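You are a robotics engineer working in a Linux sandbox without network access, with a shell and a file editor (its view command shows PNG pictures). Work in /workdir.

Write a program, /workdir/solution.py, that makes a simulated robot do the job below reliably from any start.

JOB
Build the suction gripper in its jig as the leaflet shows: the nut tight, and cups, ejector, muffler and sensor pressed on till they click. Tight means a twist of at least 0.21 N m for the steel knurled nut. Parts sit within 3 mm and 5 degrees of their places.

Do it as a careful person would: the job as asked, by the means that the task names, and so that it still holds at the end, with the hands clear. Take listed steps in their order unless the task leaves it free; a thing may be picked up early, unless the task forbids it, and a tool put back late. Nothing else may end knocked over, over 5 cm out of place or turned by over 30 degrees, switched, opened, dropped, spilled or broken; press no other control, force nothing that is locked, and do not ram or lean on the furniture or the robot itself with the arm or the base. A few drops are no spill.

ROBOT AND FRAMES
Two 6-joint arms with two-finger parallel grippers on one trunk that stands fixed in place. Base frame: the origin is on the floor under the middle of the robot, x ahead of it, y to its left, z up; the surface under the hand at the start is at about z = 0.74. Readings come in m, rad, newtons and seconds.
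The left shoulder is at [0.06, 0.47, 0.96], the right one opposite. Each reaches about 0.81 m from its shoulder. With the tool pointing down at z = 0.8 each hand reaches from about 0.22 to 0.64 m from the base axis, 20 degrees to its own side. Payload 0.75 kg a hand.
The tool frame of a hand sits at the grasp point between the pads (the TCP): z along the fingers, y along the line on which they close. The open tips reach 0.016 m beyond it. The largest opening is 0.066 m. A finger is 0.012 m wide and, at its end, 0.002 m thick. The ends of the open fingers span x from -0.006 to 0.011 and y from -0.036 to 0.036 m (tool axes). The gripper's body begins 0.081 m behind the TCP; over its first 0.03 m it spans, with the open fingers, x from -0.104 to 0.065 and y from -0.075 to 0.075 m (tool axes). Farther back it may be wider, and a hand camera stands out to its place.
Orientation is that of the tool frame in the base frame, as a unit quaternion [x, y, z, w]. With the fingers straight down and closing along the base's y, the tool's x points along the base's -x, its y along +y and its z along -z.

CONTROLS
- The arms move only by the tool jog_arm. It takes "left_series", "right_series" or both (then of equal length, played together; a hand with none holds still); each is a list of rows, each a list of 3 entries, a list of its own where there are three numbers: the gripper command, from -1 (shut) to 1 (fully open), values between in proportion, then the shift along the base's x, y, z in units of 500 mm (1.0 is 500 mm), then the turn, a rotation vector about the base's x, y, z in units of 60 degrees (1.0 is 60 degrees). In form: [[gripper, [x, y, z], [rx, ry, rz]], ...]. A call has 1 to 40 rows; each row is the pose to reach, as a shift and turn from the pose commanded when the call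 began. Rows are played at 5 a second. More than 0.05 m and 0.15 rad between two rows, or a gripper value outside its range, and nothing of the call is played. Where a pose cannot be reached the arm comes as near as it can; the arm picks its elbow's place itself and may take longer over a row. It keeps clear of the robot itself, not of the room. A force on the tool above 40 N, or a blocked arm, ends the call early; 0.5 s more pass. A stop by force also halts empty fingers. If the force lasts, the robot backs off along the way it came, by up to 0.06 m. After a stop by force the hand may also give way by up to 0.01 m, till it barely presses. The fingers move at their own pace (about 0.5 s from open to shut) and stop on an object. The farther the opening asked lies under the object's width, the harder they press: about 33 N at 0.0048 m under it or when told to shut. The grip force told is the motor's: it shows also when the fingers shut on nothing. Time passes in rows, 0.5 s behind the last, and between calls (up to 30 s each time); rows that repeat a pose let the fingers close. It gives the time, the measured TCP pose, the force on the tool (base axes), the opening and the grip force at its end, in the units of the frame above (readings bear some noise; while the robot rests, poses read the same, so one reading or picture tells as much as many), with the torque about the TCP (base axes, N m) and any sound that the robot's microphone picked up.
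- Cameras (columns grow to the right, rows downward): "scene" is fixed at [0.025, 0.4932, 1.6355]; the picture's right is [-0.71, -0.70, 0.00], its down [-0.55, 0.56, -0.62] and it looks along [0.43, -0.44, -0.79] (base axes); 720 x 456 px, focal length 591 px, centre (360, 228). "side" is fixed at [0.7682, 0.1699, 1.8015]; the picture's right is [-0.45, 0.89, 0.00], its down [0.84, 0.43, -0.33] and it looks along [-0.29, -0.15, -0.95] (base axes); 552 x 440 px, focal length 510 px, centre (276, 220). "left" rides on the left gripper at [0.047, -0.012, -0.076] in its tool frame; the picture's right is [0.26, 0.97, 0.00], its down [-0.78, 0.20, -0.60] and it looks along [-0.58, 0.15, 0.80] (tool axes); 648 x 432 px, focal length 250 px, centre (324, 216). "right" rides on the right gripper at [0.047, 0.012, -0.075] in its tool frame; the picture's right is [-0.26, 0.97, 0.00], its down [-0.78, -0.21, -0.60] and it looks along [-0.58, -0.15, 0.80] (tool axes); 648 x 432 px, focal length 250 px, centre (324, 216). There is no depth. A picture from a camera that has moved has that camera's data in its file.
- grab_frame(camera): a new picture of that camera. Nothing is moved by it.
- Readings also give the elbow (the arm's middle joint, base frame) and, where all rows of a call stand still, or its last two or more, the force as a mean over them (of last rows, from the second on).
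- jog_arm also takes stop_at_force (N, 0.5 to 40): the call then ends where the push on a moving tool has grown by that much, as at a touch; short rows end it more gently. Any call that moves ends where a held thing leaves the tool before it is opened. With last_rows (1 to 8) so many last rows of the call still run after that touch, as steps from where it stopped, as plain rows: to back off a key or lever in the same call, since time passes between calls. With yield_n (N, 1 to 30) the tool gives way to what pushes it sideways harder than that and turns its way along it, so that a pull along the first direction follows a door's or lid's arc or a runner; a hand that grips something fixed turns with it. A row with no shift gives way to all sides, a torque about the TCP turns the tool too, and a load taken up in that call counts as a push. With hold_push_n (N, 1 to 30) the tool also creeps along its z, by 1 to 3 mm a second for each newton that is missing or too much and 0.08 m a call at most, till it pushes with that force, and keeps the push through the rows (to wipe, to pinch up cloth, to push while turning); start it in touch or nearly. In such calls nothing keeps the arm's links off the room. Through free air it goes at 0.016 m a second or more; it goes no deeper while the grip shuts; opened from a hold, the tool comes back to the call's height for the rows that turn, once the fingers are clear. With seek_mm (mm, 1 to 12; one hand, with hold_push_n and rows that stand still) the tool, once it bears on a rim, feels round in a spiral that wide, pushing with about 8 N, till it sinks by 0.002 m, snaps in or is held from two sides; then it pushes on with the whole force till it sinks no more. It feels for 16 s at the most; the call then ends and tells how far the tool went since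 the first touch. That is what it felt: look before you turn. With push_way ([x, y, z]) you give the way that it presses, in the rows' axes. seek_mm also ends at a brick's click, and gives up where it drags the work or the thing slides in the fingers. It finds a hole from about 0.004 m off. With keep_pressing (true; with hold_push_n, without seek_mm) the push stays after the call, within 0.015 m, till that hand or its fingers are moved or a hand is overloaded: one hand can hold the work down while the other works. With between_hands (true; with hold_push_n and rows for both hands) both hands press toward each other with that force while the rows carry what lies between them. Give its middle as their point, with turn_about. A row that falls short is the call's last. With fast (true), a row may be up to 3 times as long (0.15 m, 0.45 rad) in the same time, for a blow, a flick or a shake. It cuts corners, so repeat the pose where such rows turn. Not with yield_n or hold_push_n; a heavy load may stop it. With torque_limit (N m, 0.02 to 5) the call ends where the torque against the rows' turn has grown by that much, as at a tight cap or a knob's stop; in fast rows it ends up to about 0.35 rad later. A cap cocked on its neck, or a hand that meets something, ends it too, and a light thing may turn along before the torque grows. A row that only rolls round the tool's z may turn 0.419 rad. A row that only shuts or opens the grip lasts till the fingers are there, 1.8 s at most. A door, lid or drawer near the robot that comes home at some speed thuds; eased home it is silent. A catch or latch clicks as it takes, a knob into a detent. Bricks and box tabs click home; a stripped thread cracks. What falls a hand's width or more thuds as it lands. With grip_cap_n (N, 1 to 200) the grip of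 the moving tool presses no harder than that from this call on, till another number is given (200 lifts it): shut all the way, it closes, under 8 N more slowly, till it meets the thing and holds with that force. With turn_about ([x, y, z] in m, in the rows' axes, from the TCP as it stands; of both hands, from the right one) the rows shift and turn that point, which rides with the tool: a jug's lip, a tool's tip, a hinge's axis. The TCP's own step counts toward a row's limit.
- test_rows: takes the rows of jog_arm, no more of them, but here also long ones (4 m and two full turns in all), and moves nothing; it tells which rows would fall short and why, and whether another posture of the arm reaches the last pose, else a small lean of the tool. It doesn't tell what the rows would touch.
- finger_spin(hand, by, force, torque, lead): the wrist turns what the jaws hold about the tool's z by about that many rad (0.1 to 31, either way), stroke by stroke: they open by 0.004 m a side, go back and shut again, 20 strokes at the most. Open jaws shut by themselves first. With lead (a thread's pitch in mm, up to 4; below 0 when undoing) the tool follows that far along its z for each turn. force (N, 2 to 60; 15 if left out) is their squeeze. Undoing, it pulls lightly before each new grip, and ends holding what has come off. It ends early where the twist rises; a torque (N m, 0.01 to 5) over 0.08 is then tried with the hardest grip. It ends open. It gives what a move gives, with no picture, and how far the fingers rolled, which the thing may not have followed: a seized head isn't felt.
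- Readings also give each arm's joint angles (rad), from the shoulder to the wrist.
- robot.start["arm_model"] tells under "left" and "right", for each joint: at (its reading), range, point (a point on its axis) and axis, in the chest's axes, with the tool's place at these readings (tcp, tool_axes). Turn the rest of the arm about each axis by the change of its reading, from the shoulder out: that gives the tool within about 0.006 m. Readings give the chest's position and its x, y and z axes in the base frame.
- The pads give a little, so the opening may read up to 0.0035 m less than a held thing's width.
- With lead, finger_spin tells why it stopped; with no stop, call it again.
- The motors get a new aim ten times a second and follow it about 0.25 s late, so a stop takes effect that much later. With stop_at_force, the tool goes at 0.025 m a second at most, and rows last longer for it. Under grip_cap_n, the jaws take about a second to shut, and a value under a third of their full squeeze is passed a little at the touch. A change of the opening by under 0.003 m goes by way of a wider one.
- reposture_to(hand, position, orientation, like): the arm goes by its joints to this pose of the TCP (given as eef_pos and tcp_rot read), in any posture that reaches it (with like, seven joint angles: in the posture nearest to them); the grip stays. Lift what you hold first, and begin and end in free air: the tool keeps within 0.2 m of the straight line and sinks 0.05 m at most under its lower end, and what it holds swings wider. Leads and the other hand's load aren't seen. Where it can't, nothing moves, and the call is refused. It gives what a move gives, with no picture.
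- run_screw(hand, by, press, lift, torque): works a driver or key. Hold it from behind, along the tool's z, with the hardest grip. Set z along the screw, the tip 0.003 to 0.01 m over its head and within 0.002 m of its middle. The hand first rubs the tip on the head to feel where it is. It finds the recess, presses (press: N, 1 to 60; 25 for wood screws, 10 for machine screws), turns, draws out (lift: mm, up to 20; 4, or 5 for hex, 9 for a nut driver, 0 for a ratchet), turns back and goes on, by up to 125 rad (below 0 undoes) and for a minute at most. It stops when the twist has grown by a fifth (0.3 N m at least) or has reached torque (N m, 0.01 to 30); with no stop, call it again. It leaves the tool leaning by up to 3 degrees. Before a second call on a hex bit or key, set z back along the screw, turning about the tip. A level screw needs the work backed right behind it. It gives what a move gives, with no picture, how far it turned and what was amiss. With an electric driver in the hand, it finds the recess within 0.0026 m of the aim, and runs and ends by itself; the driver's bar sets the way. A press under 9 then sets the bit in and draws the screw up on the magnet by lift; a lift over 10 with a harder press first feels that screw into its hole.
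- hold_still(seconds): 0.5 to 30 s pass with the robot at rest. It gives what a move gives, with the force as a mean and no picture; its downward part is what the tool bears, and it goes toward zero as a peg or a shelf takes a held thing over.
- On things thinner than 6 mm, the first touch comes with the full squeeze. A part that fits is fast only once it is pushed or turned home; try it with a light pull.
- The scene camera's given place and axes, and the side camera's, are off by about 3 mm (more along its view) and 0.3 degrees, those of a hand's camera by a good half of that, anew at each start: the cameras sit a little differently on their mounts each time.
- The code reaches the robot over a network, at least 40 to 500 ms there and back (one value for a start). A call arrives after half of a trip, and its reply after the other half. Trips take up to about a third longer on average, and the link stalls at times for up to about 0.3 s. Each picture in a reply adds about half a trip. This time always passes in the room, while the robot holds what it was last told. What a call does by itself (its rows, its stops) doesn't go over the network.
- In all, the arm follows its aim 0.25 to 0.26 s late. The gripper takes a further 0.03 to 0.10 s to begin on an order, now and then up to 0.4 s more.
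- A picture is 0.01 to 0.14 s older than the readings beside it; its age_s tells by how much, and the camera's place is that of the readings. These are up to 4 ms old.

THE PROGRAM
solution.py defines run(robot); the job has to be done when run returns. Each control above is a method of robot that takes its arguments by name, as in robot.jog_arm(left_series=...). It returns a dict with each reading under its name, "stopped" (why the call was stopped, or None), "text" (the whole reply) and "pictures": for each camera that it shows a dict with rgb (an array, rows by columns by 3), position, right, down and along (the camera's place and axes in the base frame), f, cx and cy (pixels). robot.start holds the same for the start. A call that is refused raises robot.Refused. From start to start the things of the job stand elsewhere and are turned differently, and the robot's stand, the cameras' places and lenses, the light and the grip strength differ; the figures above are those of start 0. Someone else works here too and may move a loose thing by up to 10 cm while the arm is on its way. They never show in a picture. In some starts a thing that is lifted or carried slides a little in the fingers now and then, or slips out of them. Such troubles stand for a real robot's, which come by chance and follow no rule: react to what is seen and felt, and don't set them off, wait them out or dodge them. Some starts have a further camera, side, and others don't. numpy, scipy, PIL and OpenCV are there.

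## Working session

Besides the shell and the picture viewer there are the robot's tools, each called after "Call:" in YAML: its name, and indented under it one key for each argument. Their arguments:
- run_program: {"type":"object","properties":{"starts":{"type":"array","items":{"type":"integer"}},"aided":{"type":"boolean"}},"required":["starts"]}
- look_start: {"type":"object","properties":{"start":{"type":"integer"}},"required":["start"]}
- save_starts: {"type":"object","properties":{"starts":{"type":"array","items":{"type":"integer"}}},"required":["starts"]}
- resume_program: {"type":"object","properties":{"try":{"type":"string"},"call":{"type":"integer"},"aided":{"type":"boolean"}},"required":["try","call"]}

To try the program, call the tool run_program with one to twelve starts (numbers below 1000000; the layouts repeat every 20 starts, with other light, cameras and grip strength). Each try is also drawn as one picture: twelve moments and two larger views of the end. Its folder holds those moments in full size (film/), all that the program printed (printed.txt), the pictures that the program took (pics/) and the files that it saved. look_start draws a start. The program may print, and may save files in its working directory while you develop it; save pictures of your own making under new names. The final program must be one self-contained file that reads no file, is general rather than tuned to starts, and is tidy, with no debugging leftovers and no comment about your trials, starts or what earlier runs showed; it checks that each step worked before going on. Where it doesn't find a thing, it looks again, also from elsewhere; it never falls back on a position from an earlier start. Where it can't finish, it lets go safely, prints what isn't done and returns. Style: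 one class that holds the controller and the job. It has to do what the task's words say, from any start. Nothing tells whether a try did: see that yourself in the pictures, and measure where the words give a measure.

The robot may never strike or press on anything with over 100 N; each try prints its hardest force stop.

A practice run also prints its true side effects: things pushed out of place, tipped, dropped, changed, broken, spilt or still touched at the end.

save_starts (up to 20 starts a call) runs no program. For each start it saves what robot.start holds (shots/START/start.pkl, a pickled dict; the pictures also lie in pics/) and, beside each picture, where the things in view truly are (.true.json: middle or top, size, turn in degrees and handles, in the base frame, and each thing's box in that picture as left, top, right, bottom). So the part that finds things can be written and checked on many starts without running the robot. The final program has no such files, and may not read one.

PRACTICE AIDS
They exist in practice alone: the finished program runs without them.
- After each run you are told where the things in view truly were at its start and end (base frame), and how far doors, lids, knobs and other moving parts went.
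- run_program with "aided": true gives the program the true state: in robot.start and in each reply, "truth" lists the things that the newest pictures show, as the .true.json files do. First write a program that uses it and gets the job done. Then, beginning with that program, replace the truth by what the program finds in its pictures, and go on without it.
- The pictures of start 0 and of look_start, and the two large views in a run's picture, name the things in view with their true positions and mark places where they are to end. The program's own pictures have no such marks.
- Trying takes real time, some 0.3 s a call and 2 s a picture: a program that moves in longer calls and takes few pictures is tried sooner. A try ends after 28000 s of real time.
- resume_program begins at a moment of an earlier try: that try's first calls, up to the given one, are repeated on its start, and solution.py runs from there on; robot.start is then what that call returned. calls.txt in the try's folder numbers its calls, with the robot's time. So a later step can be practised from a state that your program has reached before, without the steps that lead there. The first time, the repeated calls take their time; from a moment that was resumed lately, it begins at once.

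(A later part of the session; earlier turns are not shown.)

```bash
cd /workdir; ls; wc -l src/*.py; ls runs | tail -30
```

```text
exp1.py
exp13.py
exp14.py
exp15.py
exp2.py
exp3.py
exp4.py
exp5.py
exp6.py
exp7.py
exp8.py
pics
runs
shots
solution.py
src
src_029
src_031
src_032
src_038
src_039
src_043
start0
tools
v
    90 src/a_head.py
   125 src/b_arm.py
   350 src/c_vision.py
   171 src/d_shapes.py
   181 src/e_search.py
  1144 src/f_builder.py
  2061 total
039_start212
039_start213
039_start214
039_start215
039_start216
039_start217
039_start218
039_start219
039_start220
039_start221
039_start222
039_start223
040_start213
041_start213
042_start130
042_start131
042_start133
042_start137
043_start224
043_start225
043_start226
043_start227
043_start228
043_start229
043_start230
043_start231
043_start232
043_start233
043_start234
043_start235
```

```bash
cd /workdir; sed -n 1,520p src/f_builder.py
```

```text
# ---------------------------------------------------------------- the job

def handling(width, grip, entries, force=4.0, weight=0.0, holes=((0, 0),), spare=None):
    """How wide a part is where it is held and where that is, the heights above its seat at which it meets a guide
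    (mm), its weight where that counts (N) and the places that have to find their guides. A fallen part may offer a
    spare hold: width, place and the heading of the hand."""
    return SimpleNamespace(width=width * MM, grip=np.array(grip) * MM, entries=np.array(entries) * MM, force=force,
                           weight=weight, holes=np.array([(x, y, 0) for x, y in holes]) * MM,
                           slack=min(3, entries[-1] / 2) * MM, spare=spare)


def tipped(*leans, turn=rot_y):
    return [turn(lean * DEG) for lean in leans]


def stands(T):
    return lean_of(T) < 25 * DEG


def middle_of(part, T):
    return moved(T, (SKINS[part.name].min(0) + SKINS[part.name].max(0)) / 2)


def could_rest(part, T, floor):
    """Whether a part at a pose lies in one of the ways that it can on a level face, or has something to lean on."""
    leans = np.array([0] + [lean_of(rest) for rest in FALLEN[part.name]])
    around = np.array([(x, y, 0) for x in (-4, 4) for y in (-4, 4)]) * MM
    heights = floor(moved(T, SKINS[part.name])[:, None] + around)
    return np.abs(leans - lean_of(T)).min() < 10 * DEG or np.ptp(heights) > 2 * MM


def twins(T, period, step=15 * DEG):
    """The poses that are as good as this one for a part that looks alike each period of a turn (0: at any turn)."""
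    return [T @ upright((0, 0, 0), yaw) for yaw in np.arange(0, FULL_TURN - 0.01, period or step)]


def grasps_of(part, T, floor):
    """Poses of the hand in the axes of a part that rests at T: from above if it stands, else from all round. The
    fingertips stay off what it rests on."""
    how, grasps = HANDLING[part.name], []
    headings = {0: [0], FULL_TURN: [0, np.pi]}.get(part.period, np.arange(0, 360, 15) * DEG)
    holds = [(how.grip, how.width, headings if stands(T) else [0, np.pi])]
    if how.spare and not stands(T):
        width, grip, heading = how.spare
        holds.append((np.array(grip) * MM, width * MM, [heading * DEG, heading * DEG + np.pi]))
    for grip, width, headings in holds:
        jaws, nearly_shut = fingers(width + 0.014), fingers(width + 0.004)
        tips = np.array([(x, side * (width / 2 + gap), 16 * MM)
                         for x in (-MM, 9 * MM) for side in (1, -1) for gap in (0, 8 * MM)])
        for tilt in (np.arange(10, 51, 4) if stands(T) else np.arange(-180, 180, 5)) * DEG:
            for hand in (T @ hand_pose(grip, heading, tilt) for heading in headings):
                lift = (floor(moved(hand, tips)) - moved(hand, tips)[:, 2]).max() + 1.5 * MM
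                hand = shifted(hand, lift * UP * (0 < lift < 6 * MM))
                if stands(T) or (hand[2, 2] < -0.45 and abs(hand[2, 1]) < 0.3
                                 and gap_to(nearly_shut, hand, moved(T, SKINS[part.name])) > 0):
                    grasps.append(SimpleNamespace(hand=inverse(T) @ hand, width=width, jaws=jaws))
    return grasps


def lookouts_from(near):
    return sorted({near, *LOOKOUTS}, key=lambda spot: np.hypot(spot[0] - near[0], spot[1] - near[1]))


FULL_TURN = 2 * np.pi
HANDLING = {
    "flange": handling(40, (0, 0, 27), [8], weight=1.3, spare=(56, (0, 0, 15), 0)),
    "stem": handling(16, (0, 0, 17), [10]),
    "frame": handling(28, (-35, -90, 6), [40, 20], 2.0, 2.7, STEM_PLACES),
    "nut": handling(31.6, (0, 0, 10), [3.5], weight=0.8),
    "ejector": handling(24, (0, 0, 16), [7], spare=(49.6, (-6.2, 0, 16), 90)),
    "sensor": handling(26, (0, 0, 15), [7], spare=(36, (0, 0, 15), 90)),
    "muffler": handling(15, (0, 0, 30), [12]),
    "sleeve": handling(17.8, (0, 0, 13), [32]),
    "cup": handling(30, (0, 0, 23), [12]),
}
# The leaflet's steps: a part, what it sits on, and where in that thing's axes (mm). The nut is set on its thread.
LEAFLET = ([("flange", "jig", (0, 0, 10))] + [("stem", "jig", (*at, 22)) for at in STEM_PLACES]
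           + [("frame", "jig", (0, 0, 44)), ("nut", "jig", (0, 0, 60.5)), ("ejector", "frame", (0, 52, 8)),
              ("sensor", "frame", (0, -52, 8)), ("muffler", "ejector", (6, 0, 13))]
           + [(name, "jig", (*at, z)) for name, z in (("sleeve", 52), ("cup", 72)) for at in STEM_PLACES])
NUT_HOME, NUT_TILT, STROKE, TIGHT = 52 * MM, 32 * DEG, 45 * DEG, 0.21
HANDOVER_COST = 4
CLICKING = ("ejector", "sensor", "muffler", "cup")
LOOKS_ALIKE = {"flange": 0, "nut": 0, "stem": 0, "sleeve": 0, "cup": 0, "muffler": 0, "holder": np.pi / 2}
# The ways in which a part may lie when it has fallen.
FALLEN = {"flange": tipped(90, 122), "stem": tipped(92), "frame": [], "nut": tipped(90, 180), "muffler": tipped(90),
          "ejector": tipped(90, 180) + tipped(90, -90, turn=rot_x), "sleeve": tipped(90), "cup": tipped(71, 85, 180),
          "sensor": tipped(90, -90, 180) + tipped(90, -90, turn=rot_x)}
SKINS = {name: skin(shape) for name, shape in SHAPES.items()}
BENCH = ((0.22, 0.715), (-0.62, 0.62))
FREE_SPOTS = [(0.38, 0.0), (0.36, 0.14), (0.36, -0.14)]
LOOKOUTS = [(0.53, 0.02), (0.55, 0.33), (0.43, -0.2), (0.61, -0.22), (0.53, -0.38), (0.42, 0.2), (0.64, 0.2),
            (0.42, 0.45), (0.65, 0.45), (0.4, -0.4), (0.66, -0.42), (0.33, 0.0), (0.32, 0.25), (0.32, -0.25)]
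FULL_OPENING = 0.066
SCATTER = np.array([0.5, 1.2, 1.8, 1.5, 1.3, 2]) * 1e-3


class GripperBuilder:
    """Steers the two arms by their cameras and builds the gripper."""

    def __init__(self, robot):
        self.robot = robot
        self.things = []
        self.views = {}
        self.jig = None
        self.clicked = self.balked = False
        self.catches = 0
        self.twist = 0.0
        self.left, self.right = self.arms = [self.new_arm(side) for side in ("left", "right")]
        self.take_readings(robot.start)
        for arm in self.arms:
            arm.aim = self.aim_for(arm, arm.q)

    def new_arm(self, side):
        hand, start = body([], np.eye(4), name="hand"), self.robot.start
        return SimpleNamespace(side=side, shoulder=SHOULDERS[side] + start["chest position"], hand=hand,
                               told_mount=inverse(read_pose(start, side)) @ told_pose(start["pictures"][side]),
                               camera=body([], camera_mount(side), parent=hand), bulk=hand_body(side), load=None,
                               errors=np.zeros(len(ERROR_SPREAD)), doubt=np.diag(ERROR_SPREAD ** 2), q=None, aim=None,
                               bias=np.zeros(6), last_look=None, opening=None, jaws=FULL_OPENING, parked=False,
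                               sure=False, grasp=None, held_at=None)

    def other(self, arm):
        return self.right if arm is self.left else self.left

    # ------------------------------------------------------------ moving

    def listen(self, reply):
        """Keeps count of the catches that hold: one takes with a snap or a click, and springs open with a pop."""
        sounds = " ".join(line.partition("heard:")[2] for line in reply["text"].splitlines())
        taken = sounds.count("snap") + sounds.count("click")
        self.clicked |= taken > 0
        self.catches += taken - sounds.count("pop")

    def take_readings(self, reply):
        self.reply = reply
        self.listen(reply)
        for arm in self.arms:
            joints = np.delete(reply[f"{arm.side}_joint angles"], 2) * JOINT_SIGNS[arm.side]
            self.note_pose(arm, read_pose(reply, arm.side), joints)
            opening = reply[f"{arm.side}_opening"]
            if arm.opening is None or abs(opening - arm.opening) > 0.25 * MM:
                arm.opening, arm.hand.shape = opening, fingers(opening)

    def note_pose(self, arm, T, joints):
        """Merges a reading of the tool's pose with one of the joints: each is rounded, in its own way."""
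        weights = np.repeat([8, 0.85], 3)
        J = slopes_of(arm_pose, joints) * weights[:, None]
        miss = twist_between(arm_pose(joints), shifted(T, -arm.shoulder)) * weights
        arm.q = joints + np.linalg.solve(J.T @ J + np.eye(6), J.T @ miss)
        arm.hand.T = true_pose(arm, arm.q)

    def jog(self, arm, aims, **limits):
        """Plays joint aims as rows. Tells whether all of them were played."""
        arm.parked = False
        steps = [arm.aim]
        for aim in aims:
            step = twist_between(arm_pose(steps[-1]), arm_pose(aim))
            count = int(max(np.linalg.norm(step[:3]) / 0.04, np.linalg.norm(step[3:]) / 0.12)) + 1
            steps += list(np.linspace(steps[-1], aim, count + 1)[1:])
        for first in range(1, len(steps), 40):
            start, rows = arm_pose(arm.aim), []
            for T in map(arm_pose, steps[first:first + 40]):
                rows.append([float(2 * arm.jaws / FULL_OPENING - 1), ((T[:3, 3] - start[:3, 3]) / 0.5).tolist(),
                             (rotation_vector(T[:3, :3] @ start[:3, :3].T) / (60 * DEG)).tolist()])
            self.take_readings(self.robot.jog_arm(**{f"{arm.side}_series": rows}, **limits))
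            arm.aim = steps[first:first + 40][-1]
            self.balked |= bool(self.reply["stopped"])
            text = self.reply["text"]
            whole = not (self.reply["stopped"] or "out of reach" in text or "short by" in text)
            if not whole:
                arm.aim, arm.sure = self.aim_for(arm, arm.q), False
                break
        if arm.load and (arm.opening < 0.3 * arm.grasp.width or "left the tool" in self.reply["text"]):
            part, arm.load = arm.load, None
            self.leave(part, placed(part), 5)
            raise LookupError(f"the {part.name} slipped out of the fingers")
        return whole

    def set_jaws(self, arm, opening):
        arm.jaws = float(np.clip(opening, 0, FULL_OPENING))
        self.jog(arm, [arm.aim] * 3)

    def give(self, arm, q):
        """How far the joints yield to each newton that acts on the load along x, y and z."""
        return arm_pose(q)[:3, :3] @ slopes_of(lambda q: arm_pose(q) @ pose(arm.load.T[:3, 3]), q)[:3] / STIFFNESS

    def aim_for(self, arm, q, way=0.0):
        """The aim under which the joints rest at q, or come to it while they move one way or the other."""
        sag = sag_of(q)
        if arm.load and HANDLING[arm.load.name].weight:
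            sag = sag - HANDLING[arm.load.name].weight * self.give(arm, q)[2]
        return q - sag - arm.bias + way * drag_of(sag)

    def relax(self, arm):
        """Takes the strain off the joints, so that they stay where they are."""
        self.jog(arm, np.linspace(arm.aim, self.aim_for(arm, arm.q), 3)[1:])

    def glide(self, arm, goal, pitch=0.02, relax=True):
        """Goes straight to a pose."""
        start, path = arm.hand.T, [arm.q]
        turn = rotation_vector(start[:3, :3].T @ goal[:3, :3])
        count = int(max(np.linalg.norm(goal[:3, 3] - start[:3, 3]) / pitch, np.linalg.norm(turn) / 0.1)) + 1
        for share in np.arange(1, count + 1) / count:
            T = shifted(start @ twist_pose(np.r_[0, 0, 0, share * turn]), share * (goal[:3, 3] - start[:3, 3]))
            path.append(joints_for(arm, T, path[-1][3]))
        return self.follow(arm, path, relax)

    def aims_along(self, arm, path):
        """The aims for a path of joint angles, each joint's leading it by its friction."""
        aims, way, turned_at = [], np.zeros(6), path[0]
        for q, ahead in zip(path, path[1:] + path[-1:]):
            way = np.where(np.abs(ahead - turned_at) > 0.0005, np.sign(ahead - turned_at), way)
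            turned_at = np.where(way * (ahead - turned_at) > 0, ahead, turned_at)
            aims.append(self.aim_for(arm, q, way))
        return [(arm.aim + aims[0]) / 2, *aims]

    def follow(self, arm, path, relax=True):
        aims = self.aims_along(arm, path)
        whole = self.jog(arm, [*aims, *(np.linspace(aims[-1], self.aim_for(arm, path[-1]), 3) if relax else aims[-1:])])
        if whole and relax:
            arm.bias = np.clip(arm.bias + 0.35 * np.clip(arm.q - path[-1], -0.008, 0.008), -0.012, 0.012)
        return whole

    def short_step(self, arm, goal, points, upward=1.3 * MM):
        """The step of the joints that brings points of the hand to their places. Each joint that moves adds its own
        scatter, while friction holds the others still, so only those are moved that are worth it."""
        def error(q):
            T = true_pose(arm, q)
            shifts = (moved(T, points) - moved(goal, points)) / [0.5 * MM, 0.5 * MM, upward] / len(points) ** 0.5
            return np.r_[shifts.ravel(), twist_between(goal, T)[3:] / (0.9 * DEG)]

        miss = -error(arm.q)
        J = np.array([error(arm.q + 1e-5 * step) + miss for step in np.eye(6)]).T / 1e-5
        scatter = np.c_[np.diag(SCATTER), np.linalg.pinv(slopes_of(arm_pose, arm.q))[:, :3] * 0.4 * MM]
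        choices = []
        for code in range(1, 64):
            used = np.array([code >> k & 1 for k in range(6)], bool)
            step = np.zeros(6)
            step[used] = np.linalg.solve(J[:, used].T @ J[:, used] + np.eye(used.sum()) / 0.1 ** 2, J[:, used].T @ miss)
            choices.append((np.sum((miss - J @ step) ** 2) + np.sum((J[:, used] @ scatter[used]) ** 2), step))
        return min(choices, key=lambda choice: choice[0])[1]

    def nudge(self, arm, goal, points):
        return self.follow(arm, list(np.linspace(arm.q, arm.q + self.short_step(arm, goal, points), 3)))

    def reached(self, arm, goal, points, beside, above):
        offsets = moved(arm.hand.T, points) - moved(goal, points)
        return np.hypot(*offsets.T[:2]).max() < beside and np.abs(offsets[:, 2]).max() < above

    def settle(self, arm, goal, points, beside, above=1.5 * MM):
        for _ in range(4):
            if self.reached(arm, goal, points, beside, above) or not self.nudge(arm, goal, points):
                return

    def regain_aim(self, arm):
        """Orders the arm's pose outright, in free air: rows only count from an aim, and a stop changes that."""
        aim = self.aim_for(arm, arm.q)
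        T = shifted(arm_pose(aim), arm.shoulder)
        try:
            self.take_readings(self.robot.reposture_to(
                hand=arm.side, position=T[:3, 3].tolist(), like=np.insert(aim * JOINT_SIGNS[arm.side], 2, 0).tolist(),
                orientation=Rotation.from_matrix(T[:3, :3]).as_quat().tolist()))
        except self.robot.Refused:
            return
        arm.aim, arm.sure = aim, not self.reply["stopped"]

    def travel(self, arm, goal):
        """Goes to a pose, as high as it takes to pass over everything, even with a stem that slides onto its shaft."""
        cloud = self.obstacles(arm.load)
        if arm.load and arm.load.name == "stem":
            cloud = np.vstack([cloud, cloud + 0.015 * UP])
        start = arm.hand.T
        for level in min(start[2, 3], goal[2, 3]) + np.arange(0, 0.25, 0.015):
            ends = [self.within_reach(arm, shifted(T, max(0, level - T[2, 3]) * UP)) for T in (start, goal)]
            path = np.linspace(joints_for(arm, ends[0], arm.q[3]), joints_for(arm, ends[1]), 14)
            if all(min(self.gaps(arm, true_pose(arm, q), cloud)) > 0.02 for q in path):
                break
        if level > start[2, 3] + 2 * MM:
            self.glide(arm, ends[0], relax=False)
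        if not arm.sure:
            self.regain_aim(arm)
        count = int(max(np.abs(path[-1] - path[0]) / [0.05, 0.06, 0.08, 0.12, 0.12, 0.12])) + 2
        self.follow(arm, list(np.linspace(arm.q, path[-1], count)))
        if level > goal[2, 3] + 2 * MM:
            self.glide(arm, goal)

    def within_reach(self, arm, T):
        wrist = wrist_place(from_shoulder(arm, T))
        excess = np.hypot(wrist[0], wrist[1]) - np.sqrt(0.594 ** 2 - wrist[2] ** 2)
        return shifted(T, -max(0, excess) * unit(wrist * [1, 1, 0]))

    def heading_to(self, arm, point):
        return np.arctan2(point[1] - arm.shoulder[1], point[0] - arm.shoulder[0])

    def parking_place(self, arm):
        return np.array([0.36, 0.92 * arm.shoulder[1], TABLE + 0.2])

    def park(self, arm):
        if not arm.parked:
            self.travel(arm, hand_pose(self.parking_place(arm), 0, 0))
            arm.parked = True

    # ------------------------------------------------------------ planning

    def obstacles(self, *left_out):
        clouds = [moved(placed(b), SKINS[b.name]) for b in self.things if not any(rides_on(b, o) for o in left_out)]
        return np.vstack(clouds + [np.zeros((0, 3))])

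    def gaps(self, arm, T, cloud, jaws=None):
        """The room round the fingers with their load, and round the rest of the hand."""
        cloud = cloud[np.sum((cloud - moved(T, [0, 0, -0.05])) ** 2, axis=1) < 0.26 ** 2]
        tips = gap_to(jaws or arm.hand.shape, T, cloud)
        if arm.load and not jaws:
            tips = min(tips, gap_to(arm.load.shape, T @ arm.load.T, cloud))
        corners = moved(from_shoulder(arm, T), np.vstack([part.corners for part in arm.bulk]))
        platform = np.maximum(corners[:, 0] - 0.16, corners[:, 2] + 0.125).min()
        return tips, min(gap_to(arm.bulk, T, cloud), platform - 0.01)

    def strain(self, arm, T, cloud, jaws, limit=np.inf):
        """A cost of working at a pose and of coming up to it: tilt, tight reach, a straight wrist, little room."""
        poses = [backed_off(T, distance) for distance in (0, 0.02, 0.05)]
        reach = max(np.linalg.norm(wrist_place(from_shoulder(arm, there))) - 0.002 * k for k, there in enumerate(poses))
        cost = (max(0, reach - 0.5) / 0.045) ** 2 + (max(0, reach - 0.565) / 0.018) ** 2
        cost += ((np.pi - lean_of(T)) / (40 * DEG)) ** 2
        if reach > 0.592 or cost > limit:
            return np.inf
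        joints = np.array([joints_for(arm, there) for there in poses])
        cost += (max(0, 0.35 - joints[:, 4].min()) / 0.15) ** 2 + joints[0, 3] ** 2 + 0.5 * joints[0, 5] ** 2
        if not in_range(joints) or joints[:, 4].min() < 0.1 or cost > limit:
            return np.inf
        tips, bulk = np.min([self.gaps(arm, there, cloud, jaws) for there in poses], axis=0)
        if tips < 0.5 * MM or bulk < 2.5 * MM:
            return np.inf
        return cost + (max(0, 0.016 - bulk) / 0.005) ** 2 + (max(0, 0.004 - tips) / 0.002) ** 2

    def can_reach(self, arm, T):
        q = joints_for(arm, T, arm.q[3])
        return np.linalg.norm(wrist_place(from_shoulder(arm, T))) < 0.597 and q[4] > 0.05 and in_range(q)

    def easiest(self, arm, poses, grasp, cloud, limit=np.inf):
        """Of some poses of a part, the one that suits a grasp best, and its cost."""
        best = (np.inf, None)
        for T in poses:
            cost = self.strain(arm, T @ grasp.hand, cloud, grasp.jaws, min(limit, best[0]))
            best = (cost, T) if cost < best[0] else best
        return best

    def plan(self, part, start, goals):
        """The easiest way for either arm to take a part from a pose to one of some others."""
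        cloud, best = self.obstacles(part), SimpleNamespace(cost=np.inf)
        starts = twins(start, 0) if part.period == 0 and abs(start[2, 2]) > 0.9 else [start]
        for grasp in grasps_of(part, start, relief(self.apart_from(part))):
            for arm in self.arms:
                first, here = self.easiest(arm, starts, grasp, cloud, best.cost)
                if first < best.cost:
                    second, there = self.easiest(arm, goals, grasp, cloud, best.cost - first)
                    if first + second < best.cost:
                        best = SimpleNamespace(cost=first + second, arm=arm, grasp=grasp, start=here, goal=there)
        return best

    def route(self, part, seats):
        """The first move on the easiest way to a seat: straight there, or to where the other hand can take over. A
        fallen part is turned upright in one move or two, and first laid elsewhere where that helps."""
        start, spots = placed(part), self.free_spots(part)
        if stands(start):
            goals, enough, rests = seats, HANDOVER_COST + 2, self.ways_to_lay(part, np.eye(3), spots[:1], 30 * DEG)
        else:
            lean = 0 if lean_of(start) < 105 * DEG else 45 * DEG if part.name == "flange" else 90 * DEG
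            goals, enough = self.ways_to_lay(part, rot_y(lean), spots, 15 * DEG), 3 * HANDOVER_COST
            rests = self.ways_to_lay(part, start[:3, :3], spots, 45 * DEG)
        best = self.plan(part, start, goals)
        best.final = stands(start)
        if best.cost > enough:
            choices = [[T] for T in rests]
            if stands(start) and part.period == 0:
                choices = [twins(rests[0], 0)]
            for first in sorted((self.plan(part, start, poses) for poses in choices), key=lambda plan: plan.cost):
                if first.cost + HANDOVER_COST + 1 < best.cost:
                    first.cost += HANDOVER_COST + self.plan(part, first.goal, goals).cost
                    first.final = False
                    best = min(best, first, key=lambda plan: plan.cost)
        return best

    def free_spots(self, part):
        """Places on the table with room round them; both hands reach the first."""
        cloud, spots = self.obstacles(part), []
        for middle in FREE_SPOTS:
            shifts = np.array([(x, y) for x in np.arange(-0.06, 0.061, 0.01) for y in np.arange(-0.1, 0.11, 0.01)])
            room = np.array([np.hypot(*(cloud[:, :2] - middle - shift).T).min() for shift in shifts])
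            best = np.argmax(np.minimum(room, 0.075) - 0.3 * np.hypot(*shifts.T))
            spots.append(np.array([*(middle + shifts[best]), TABLE]))
        return spots

    def ways_to_lay(self, part, axes, spots, step):
        """The poses of a part that has these axes, turned on in steps, and rests on whatever is at some spots."""
        floor, poses = relief(self.apart_from(part)), []
        for spot in spots:
            for T in twins(pose(), 0, step):
                T = T @ pose(axes=axes)
                place = spot - middle_of(part, T)
                poses.append(pose([*place[:2], resting_height(part.shape, T[:3, :3], place, floor)], T[:3, :3]))
        return poses

    def plan_shove(self, part):
        """The easiest stroke of the shut fingertips that pushes a part toward more room: arm, start and end."""
        T, floor, shut = placed(part), relief(self.apart_from(part)), fingers(0)
        clouds, own = (self.obstacles(), self.obstacles(part)), moved(T, SKINS[part.name])
        ways, target = [rot_z(a)[:, 0] for a in np.arange(0, 360, 20) * DEG], moved(T, HANDLING[part.name].grip)
        ring, best = np.array(ways), (np.inf, None, None, None)
        for way in ways:
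            on_the_way = T[:3, 3] + np.outer([0.015, 0.03], way)
            if resting_height(part.shape, T[:3, :3], on_the_way, floor).max() > T[2, 3] + 3 * MM:
                continue
            around = floor(target + 0.03 * way + np.vstack([0.025 * ring, 0.04 * ring]))
            crowding = 30 * np.mean(around > own[:, 2].min() + 3 * MM)
            for behind in np.arange(14, 60, 6) * MM:
                stroke = target + np.outer(np.linspace(-behind, 0.02, 9), way)
                stroke[:, 2] = floor(stroke[:, None] + 6 * MM * ring).max() + 9 * MM
                if stroke[0, 2] > own[:, 2].max() + 4 * MM:
                    continue
                for arm in self.arms:
                    for turn, tilt in itertools.product(np.array([-40, 0, 40]) * DEG, np.array([10, 25, 40]) * DEG):
                        ends = [hand_pose(stroke[k], self.heading_to(arm, target) + turn, tilt) for k in (0, -1)]
                        cost = crowding + 50 * behind
                        for end, cloud in zip(ends, clouds):
                            cost += self.strain(arm, end, cloud, shut, best[0] - cost) if cost < best[0] else 0
                        best = min(best, (cost, arm, *ends), key=lambda plan: plan[0])
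        return best[1:]

    # ------------------------------------------------------------ seeing

    def picture(self, arm):
        reply = self.robot.grab_frame(camera=arm.side)
        picture = reply["pictures"][arm.side]
        self.listen(reply)
        self.note_pose(arm, told_pose(picture) @ inverse(arm.told_mount), arm.q)
        return make_view(picture, arm.camera)

    def family(self, thing):
        return [thing] + [b for b in self.things if b is not thing and rides_on(b, thing)]

    def apart_from(self, thing):
        return [b for b in self.things if not rides_on(b, thing)]

    def calibrate_camera(self, arm):
        """Finds how the camera sits on the hand from where it sees the fingertips, against a background that shows
        them well."""
        fits, arm.camera.cov = [], spread(2, 0.17)
        for turn in np.array([55, 20, -20, -55]) * DEG * np.sign(arm.shoulder[1]):
            self.travel(arm, hand_pose(self.parking_place(arm), turn, 0))
            sightings, arm.camera.T = [], camera_mount(arm.side)
            for opening in (0.036, FULL_OPENING):
                self.set_jaws(arm, opening)
                view = self.picture(arm)
                sightings.append((view, finger_edges(view, arm.hand, arm.opening)))
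            refine(sightings, [arm.camera], [arm.camera.T], (5, 5, 4, 3, 2, 1.5, 1, 0.8, 0.7, 0.7))
            fits.append((np.mean([support(edges)[0] for _, edges in sightings]), arm.camera.T))
            if fits[-1][0] > 0.8:
                break
        arm.camera.T = max(fits, key=lambda fit: fit[0])[1]

    def look(self, arm, *things, view=None):
        """Corrects the poses of the hand and of these things by a picture. Tells whether it shows all of them."""
        view, hand = view or self.picture(arm), arm.hand
        J = self.doubt_hand(arm)
        expected, scene = hand.T, self.things + [hand]
        for thing in things:
            thing.T = thing.prior
        anchors = [b for b in self.things if rides_on(b, self.jig) and not any(rides_on(b, t) for t in things)]
        anchored = bool(anchors) and visible_edges(view, anchors, scene).weight.sum() > 25
        if anchored and align(view, anchors, [hand], scene) < 0.35:
            hand.T, anchored = expected, False
        steady = anchored
        for thing in things:
            loose = not steady and not rides_on(thing, hand)
            before = hand.T
            if thing.parent is hand:
                self.track(view, arm, scene)
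            else:
                align(view, self.family(thing), [thing] + [hand] * loose, scene)
            thing.seen = self.evidence(view, thing, scene) > 0.33
            steady |= loose and thing.seen
            if not thing.seen:
                thing.T, hand.T = thing.prior, before
        seen = [thing for thing in things if thing.seen]
        shown = (anchors if anchored else []) + [b for b in self.things if any(rides_on(b, thing) for thing in seen)]
        if shown:
            for _ in range(2):
                view.edges = visible_edges(view, shown, scene)
                cov = refine([(view, view.edges)], [hand] + seen, [expected] + [b.prior for b in seen], (1, 0.7, 0.7))
            gain = arm.doubt @ J.T @ np.linalg.inv(hand.cov)
            arm.errors = arm.errors + gain @ twist_between(expected, hand.T)
            arm.doubt = arm.doubt - gain @ (hand.cov - cov[:6, :6]) @ gain.T
            hand.T = true_pose(arm, arm.q)
        for thing in seen:
            if thing.parent is None or thing.parent is hand:
                thing.prior = thing.T
        return len(seen) == len(things)

    def fit_load(self, view, part, scene, drop_mm, loose):
        """Fits the load to a picture, from some way below where it was. Gives the merit and the pose."""
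        shift_mm, turn_deg, slide_mm, count = (0.8, 6, 4, 8) if loose else (0.6, 1.2, 0, 2)
        part.T = start = shifted(part.prior, -drop_mm * MM * part.parent.T[2, :3])
        part.cov = held_spread(start, shift_mm, turn_deg)
        part.cov[:3, :3] += np.outer(placed(part)[2, :3], placed(part)[2, :3]) * (slide_mm * MM) ** 2
        align(view, [part], [part], scene, count)
        refine([(view, visible_edges(view, [part], scene))], [part], [start], (1, 0.7, 0.7))
        return self.evidence(view, part, scene), part.T

    def track(self, view, arm, scene):
        """Finds the load in the fingers: where it was, unless the picture speaks plainly for a slide. It is sought
        further down if the jaws have closed on a thinner piece of it."""
        part, thinner = arm.load, arm.opening < arm.held_at - 4 * MM
        stayed, here = self.fit_load(view, part, scene, 0, False)
        slid, there = max((self.fit_load(view, part, scene, drop, True) for drop in range(0, 41 if thinner else 1, 8)),
                          key=lambda fit: fit[0])
        if slid > (0.3 if thinner else max(stayed + 0.04, 0.33)):
```

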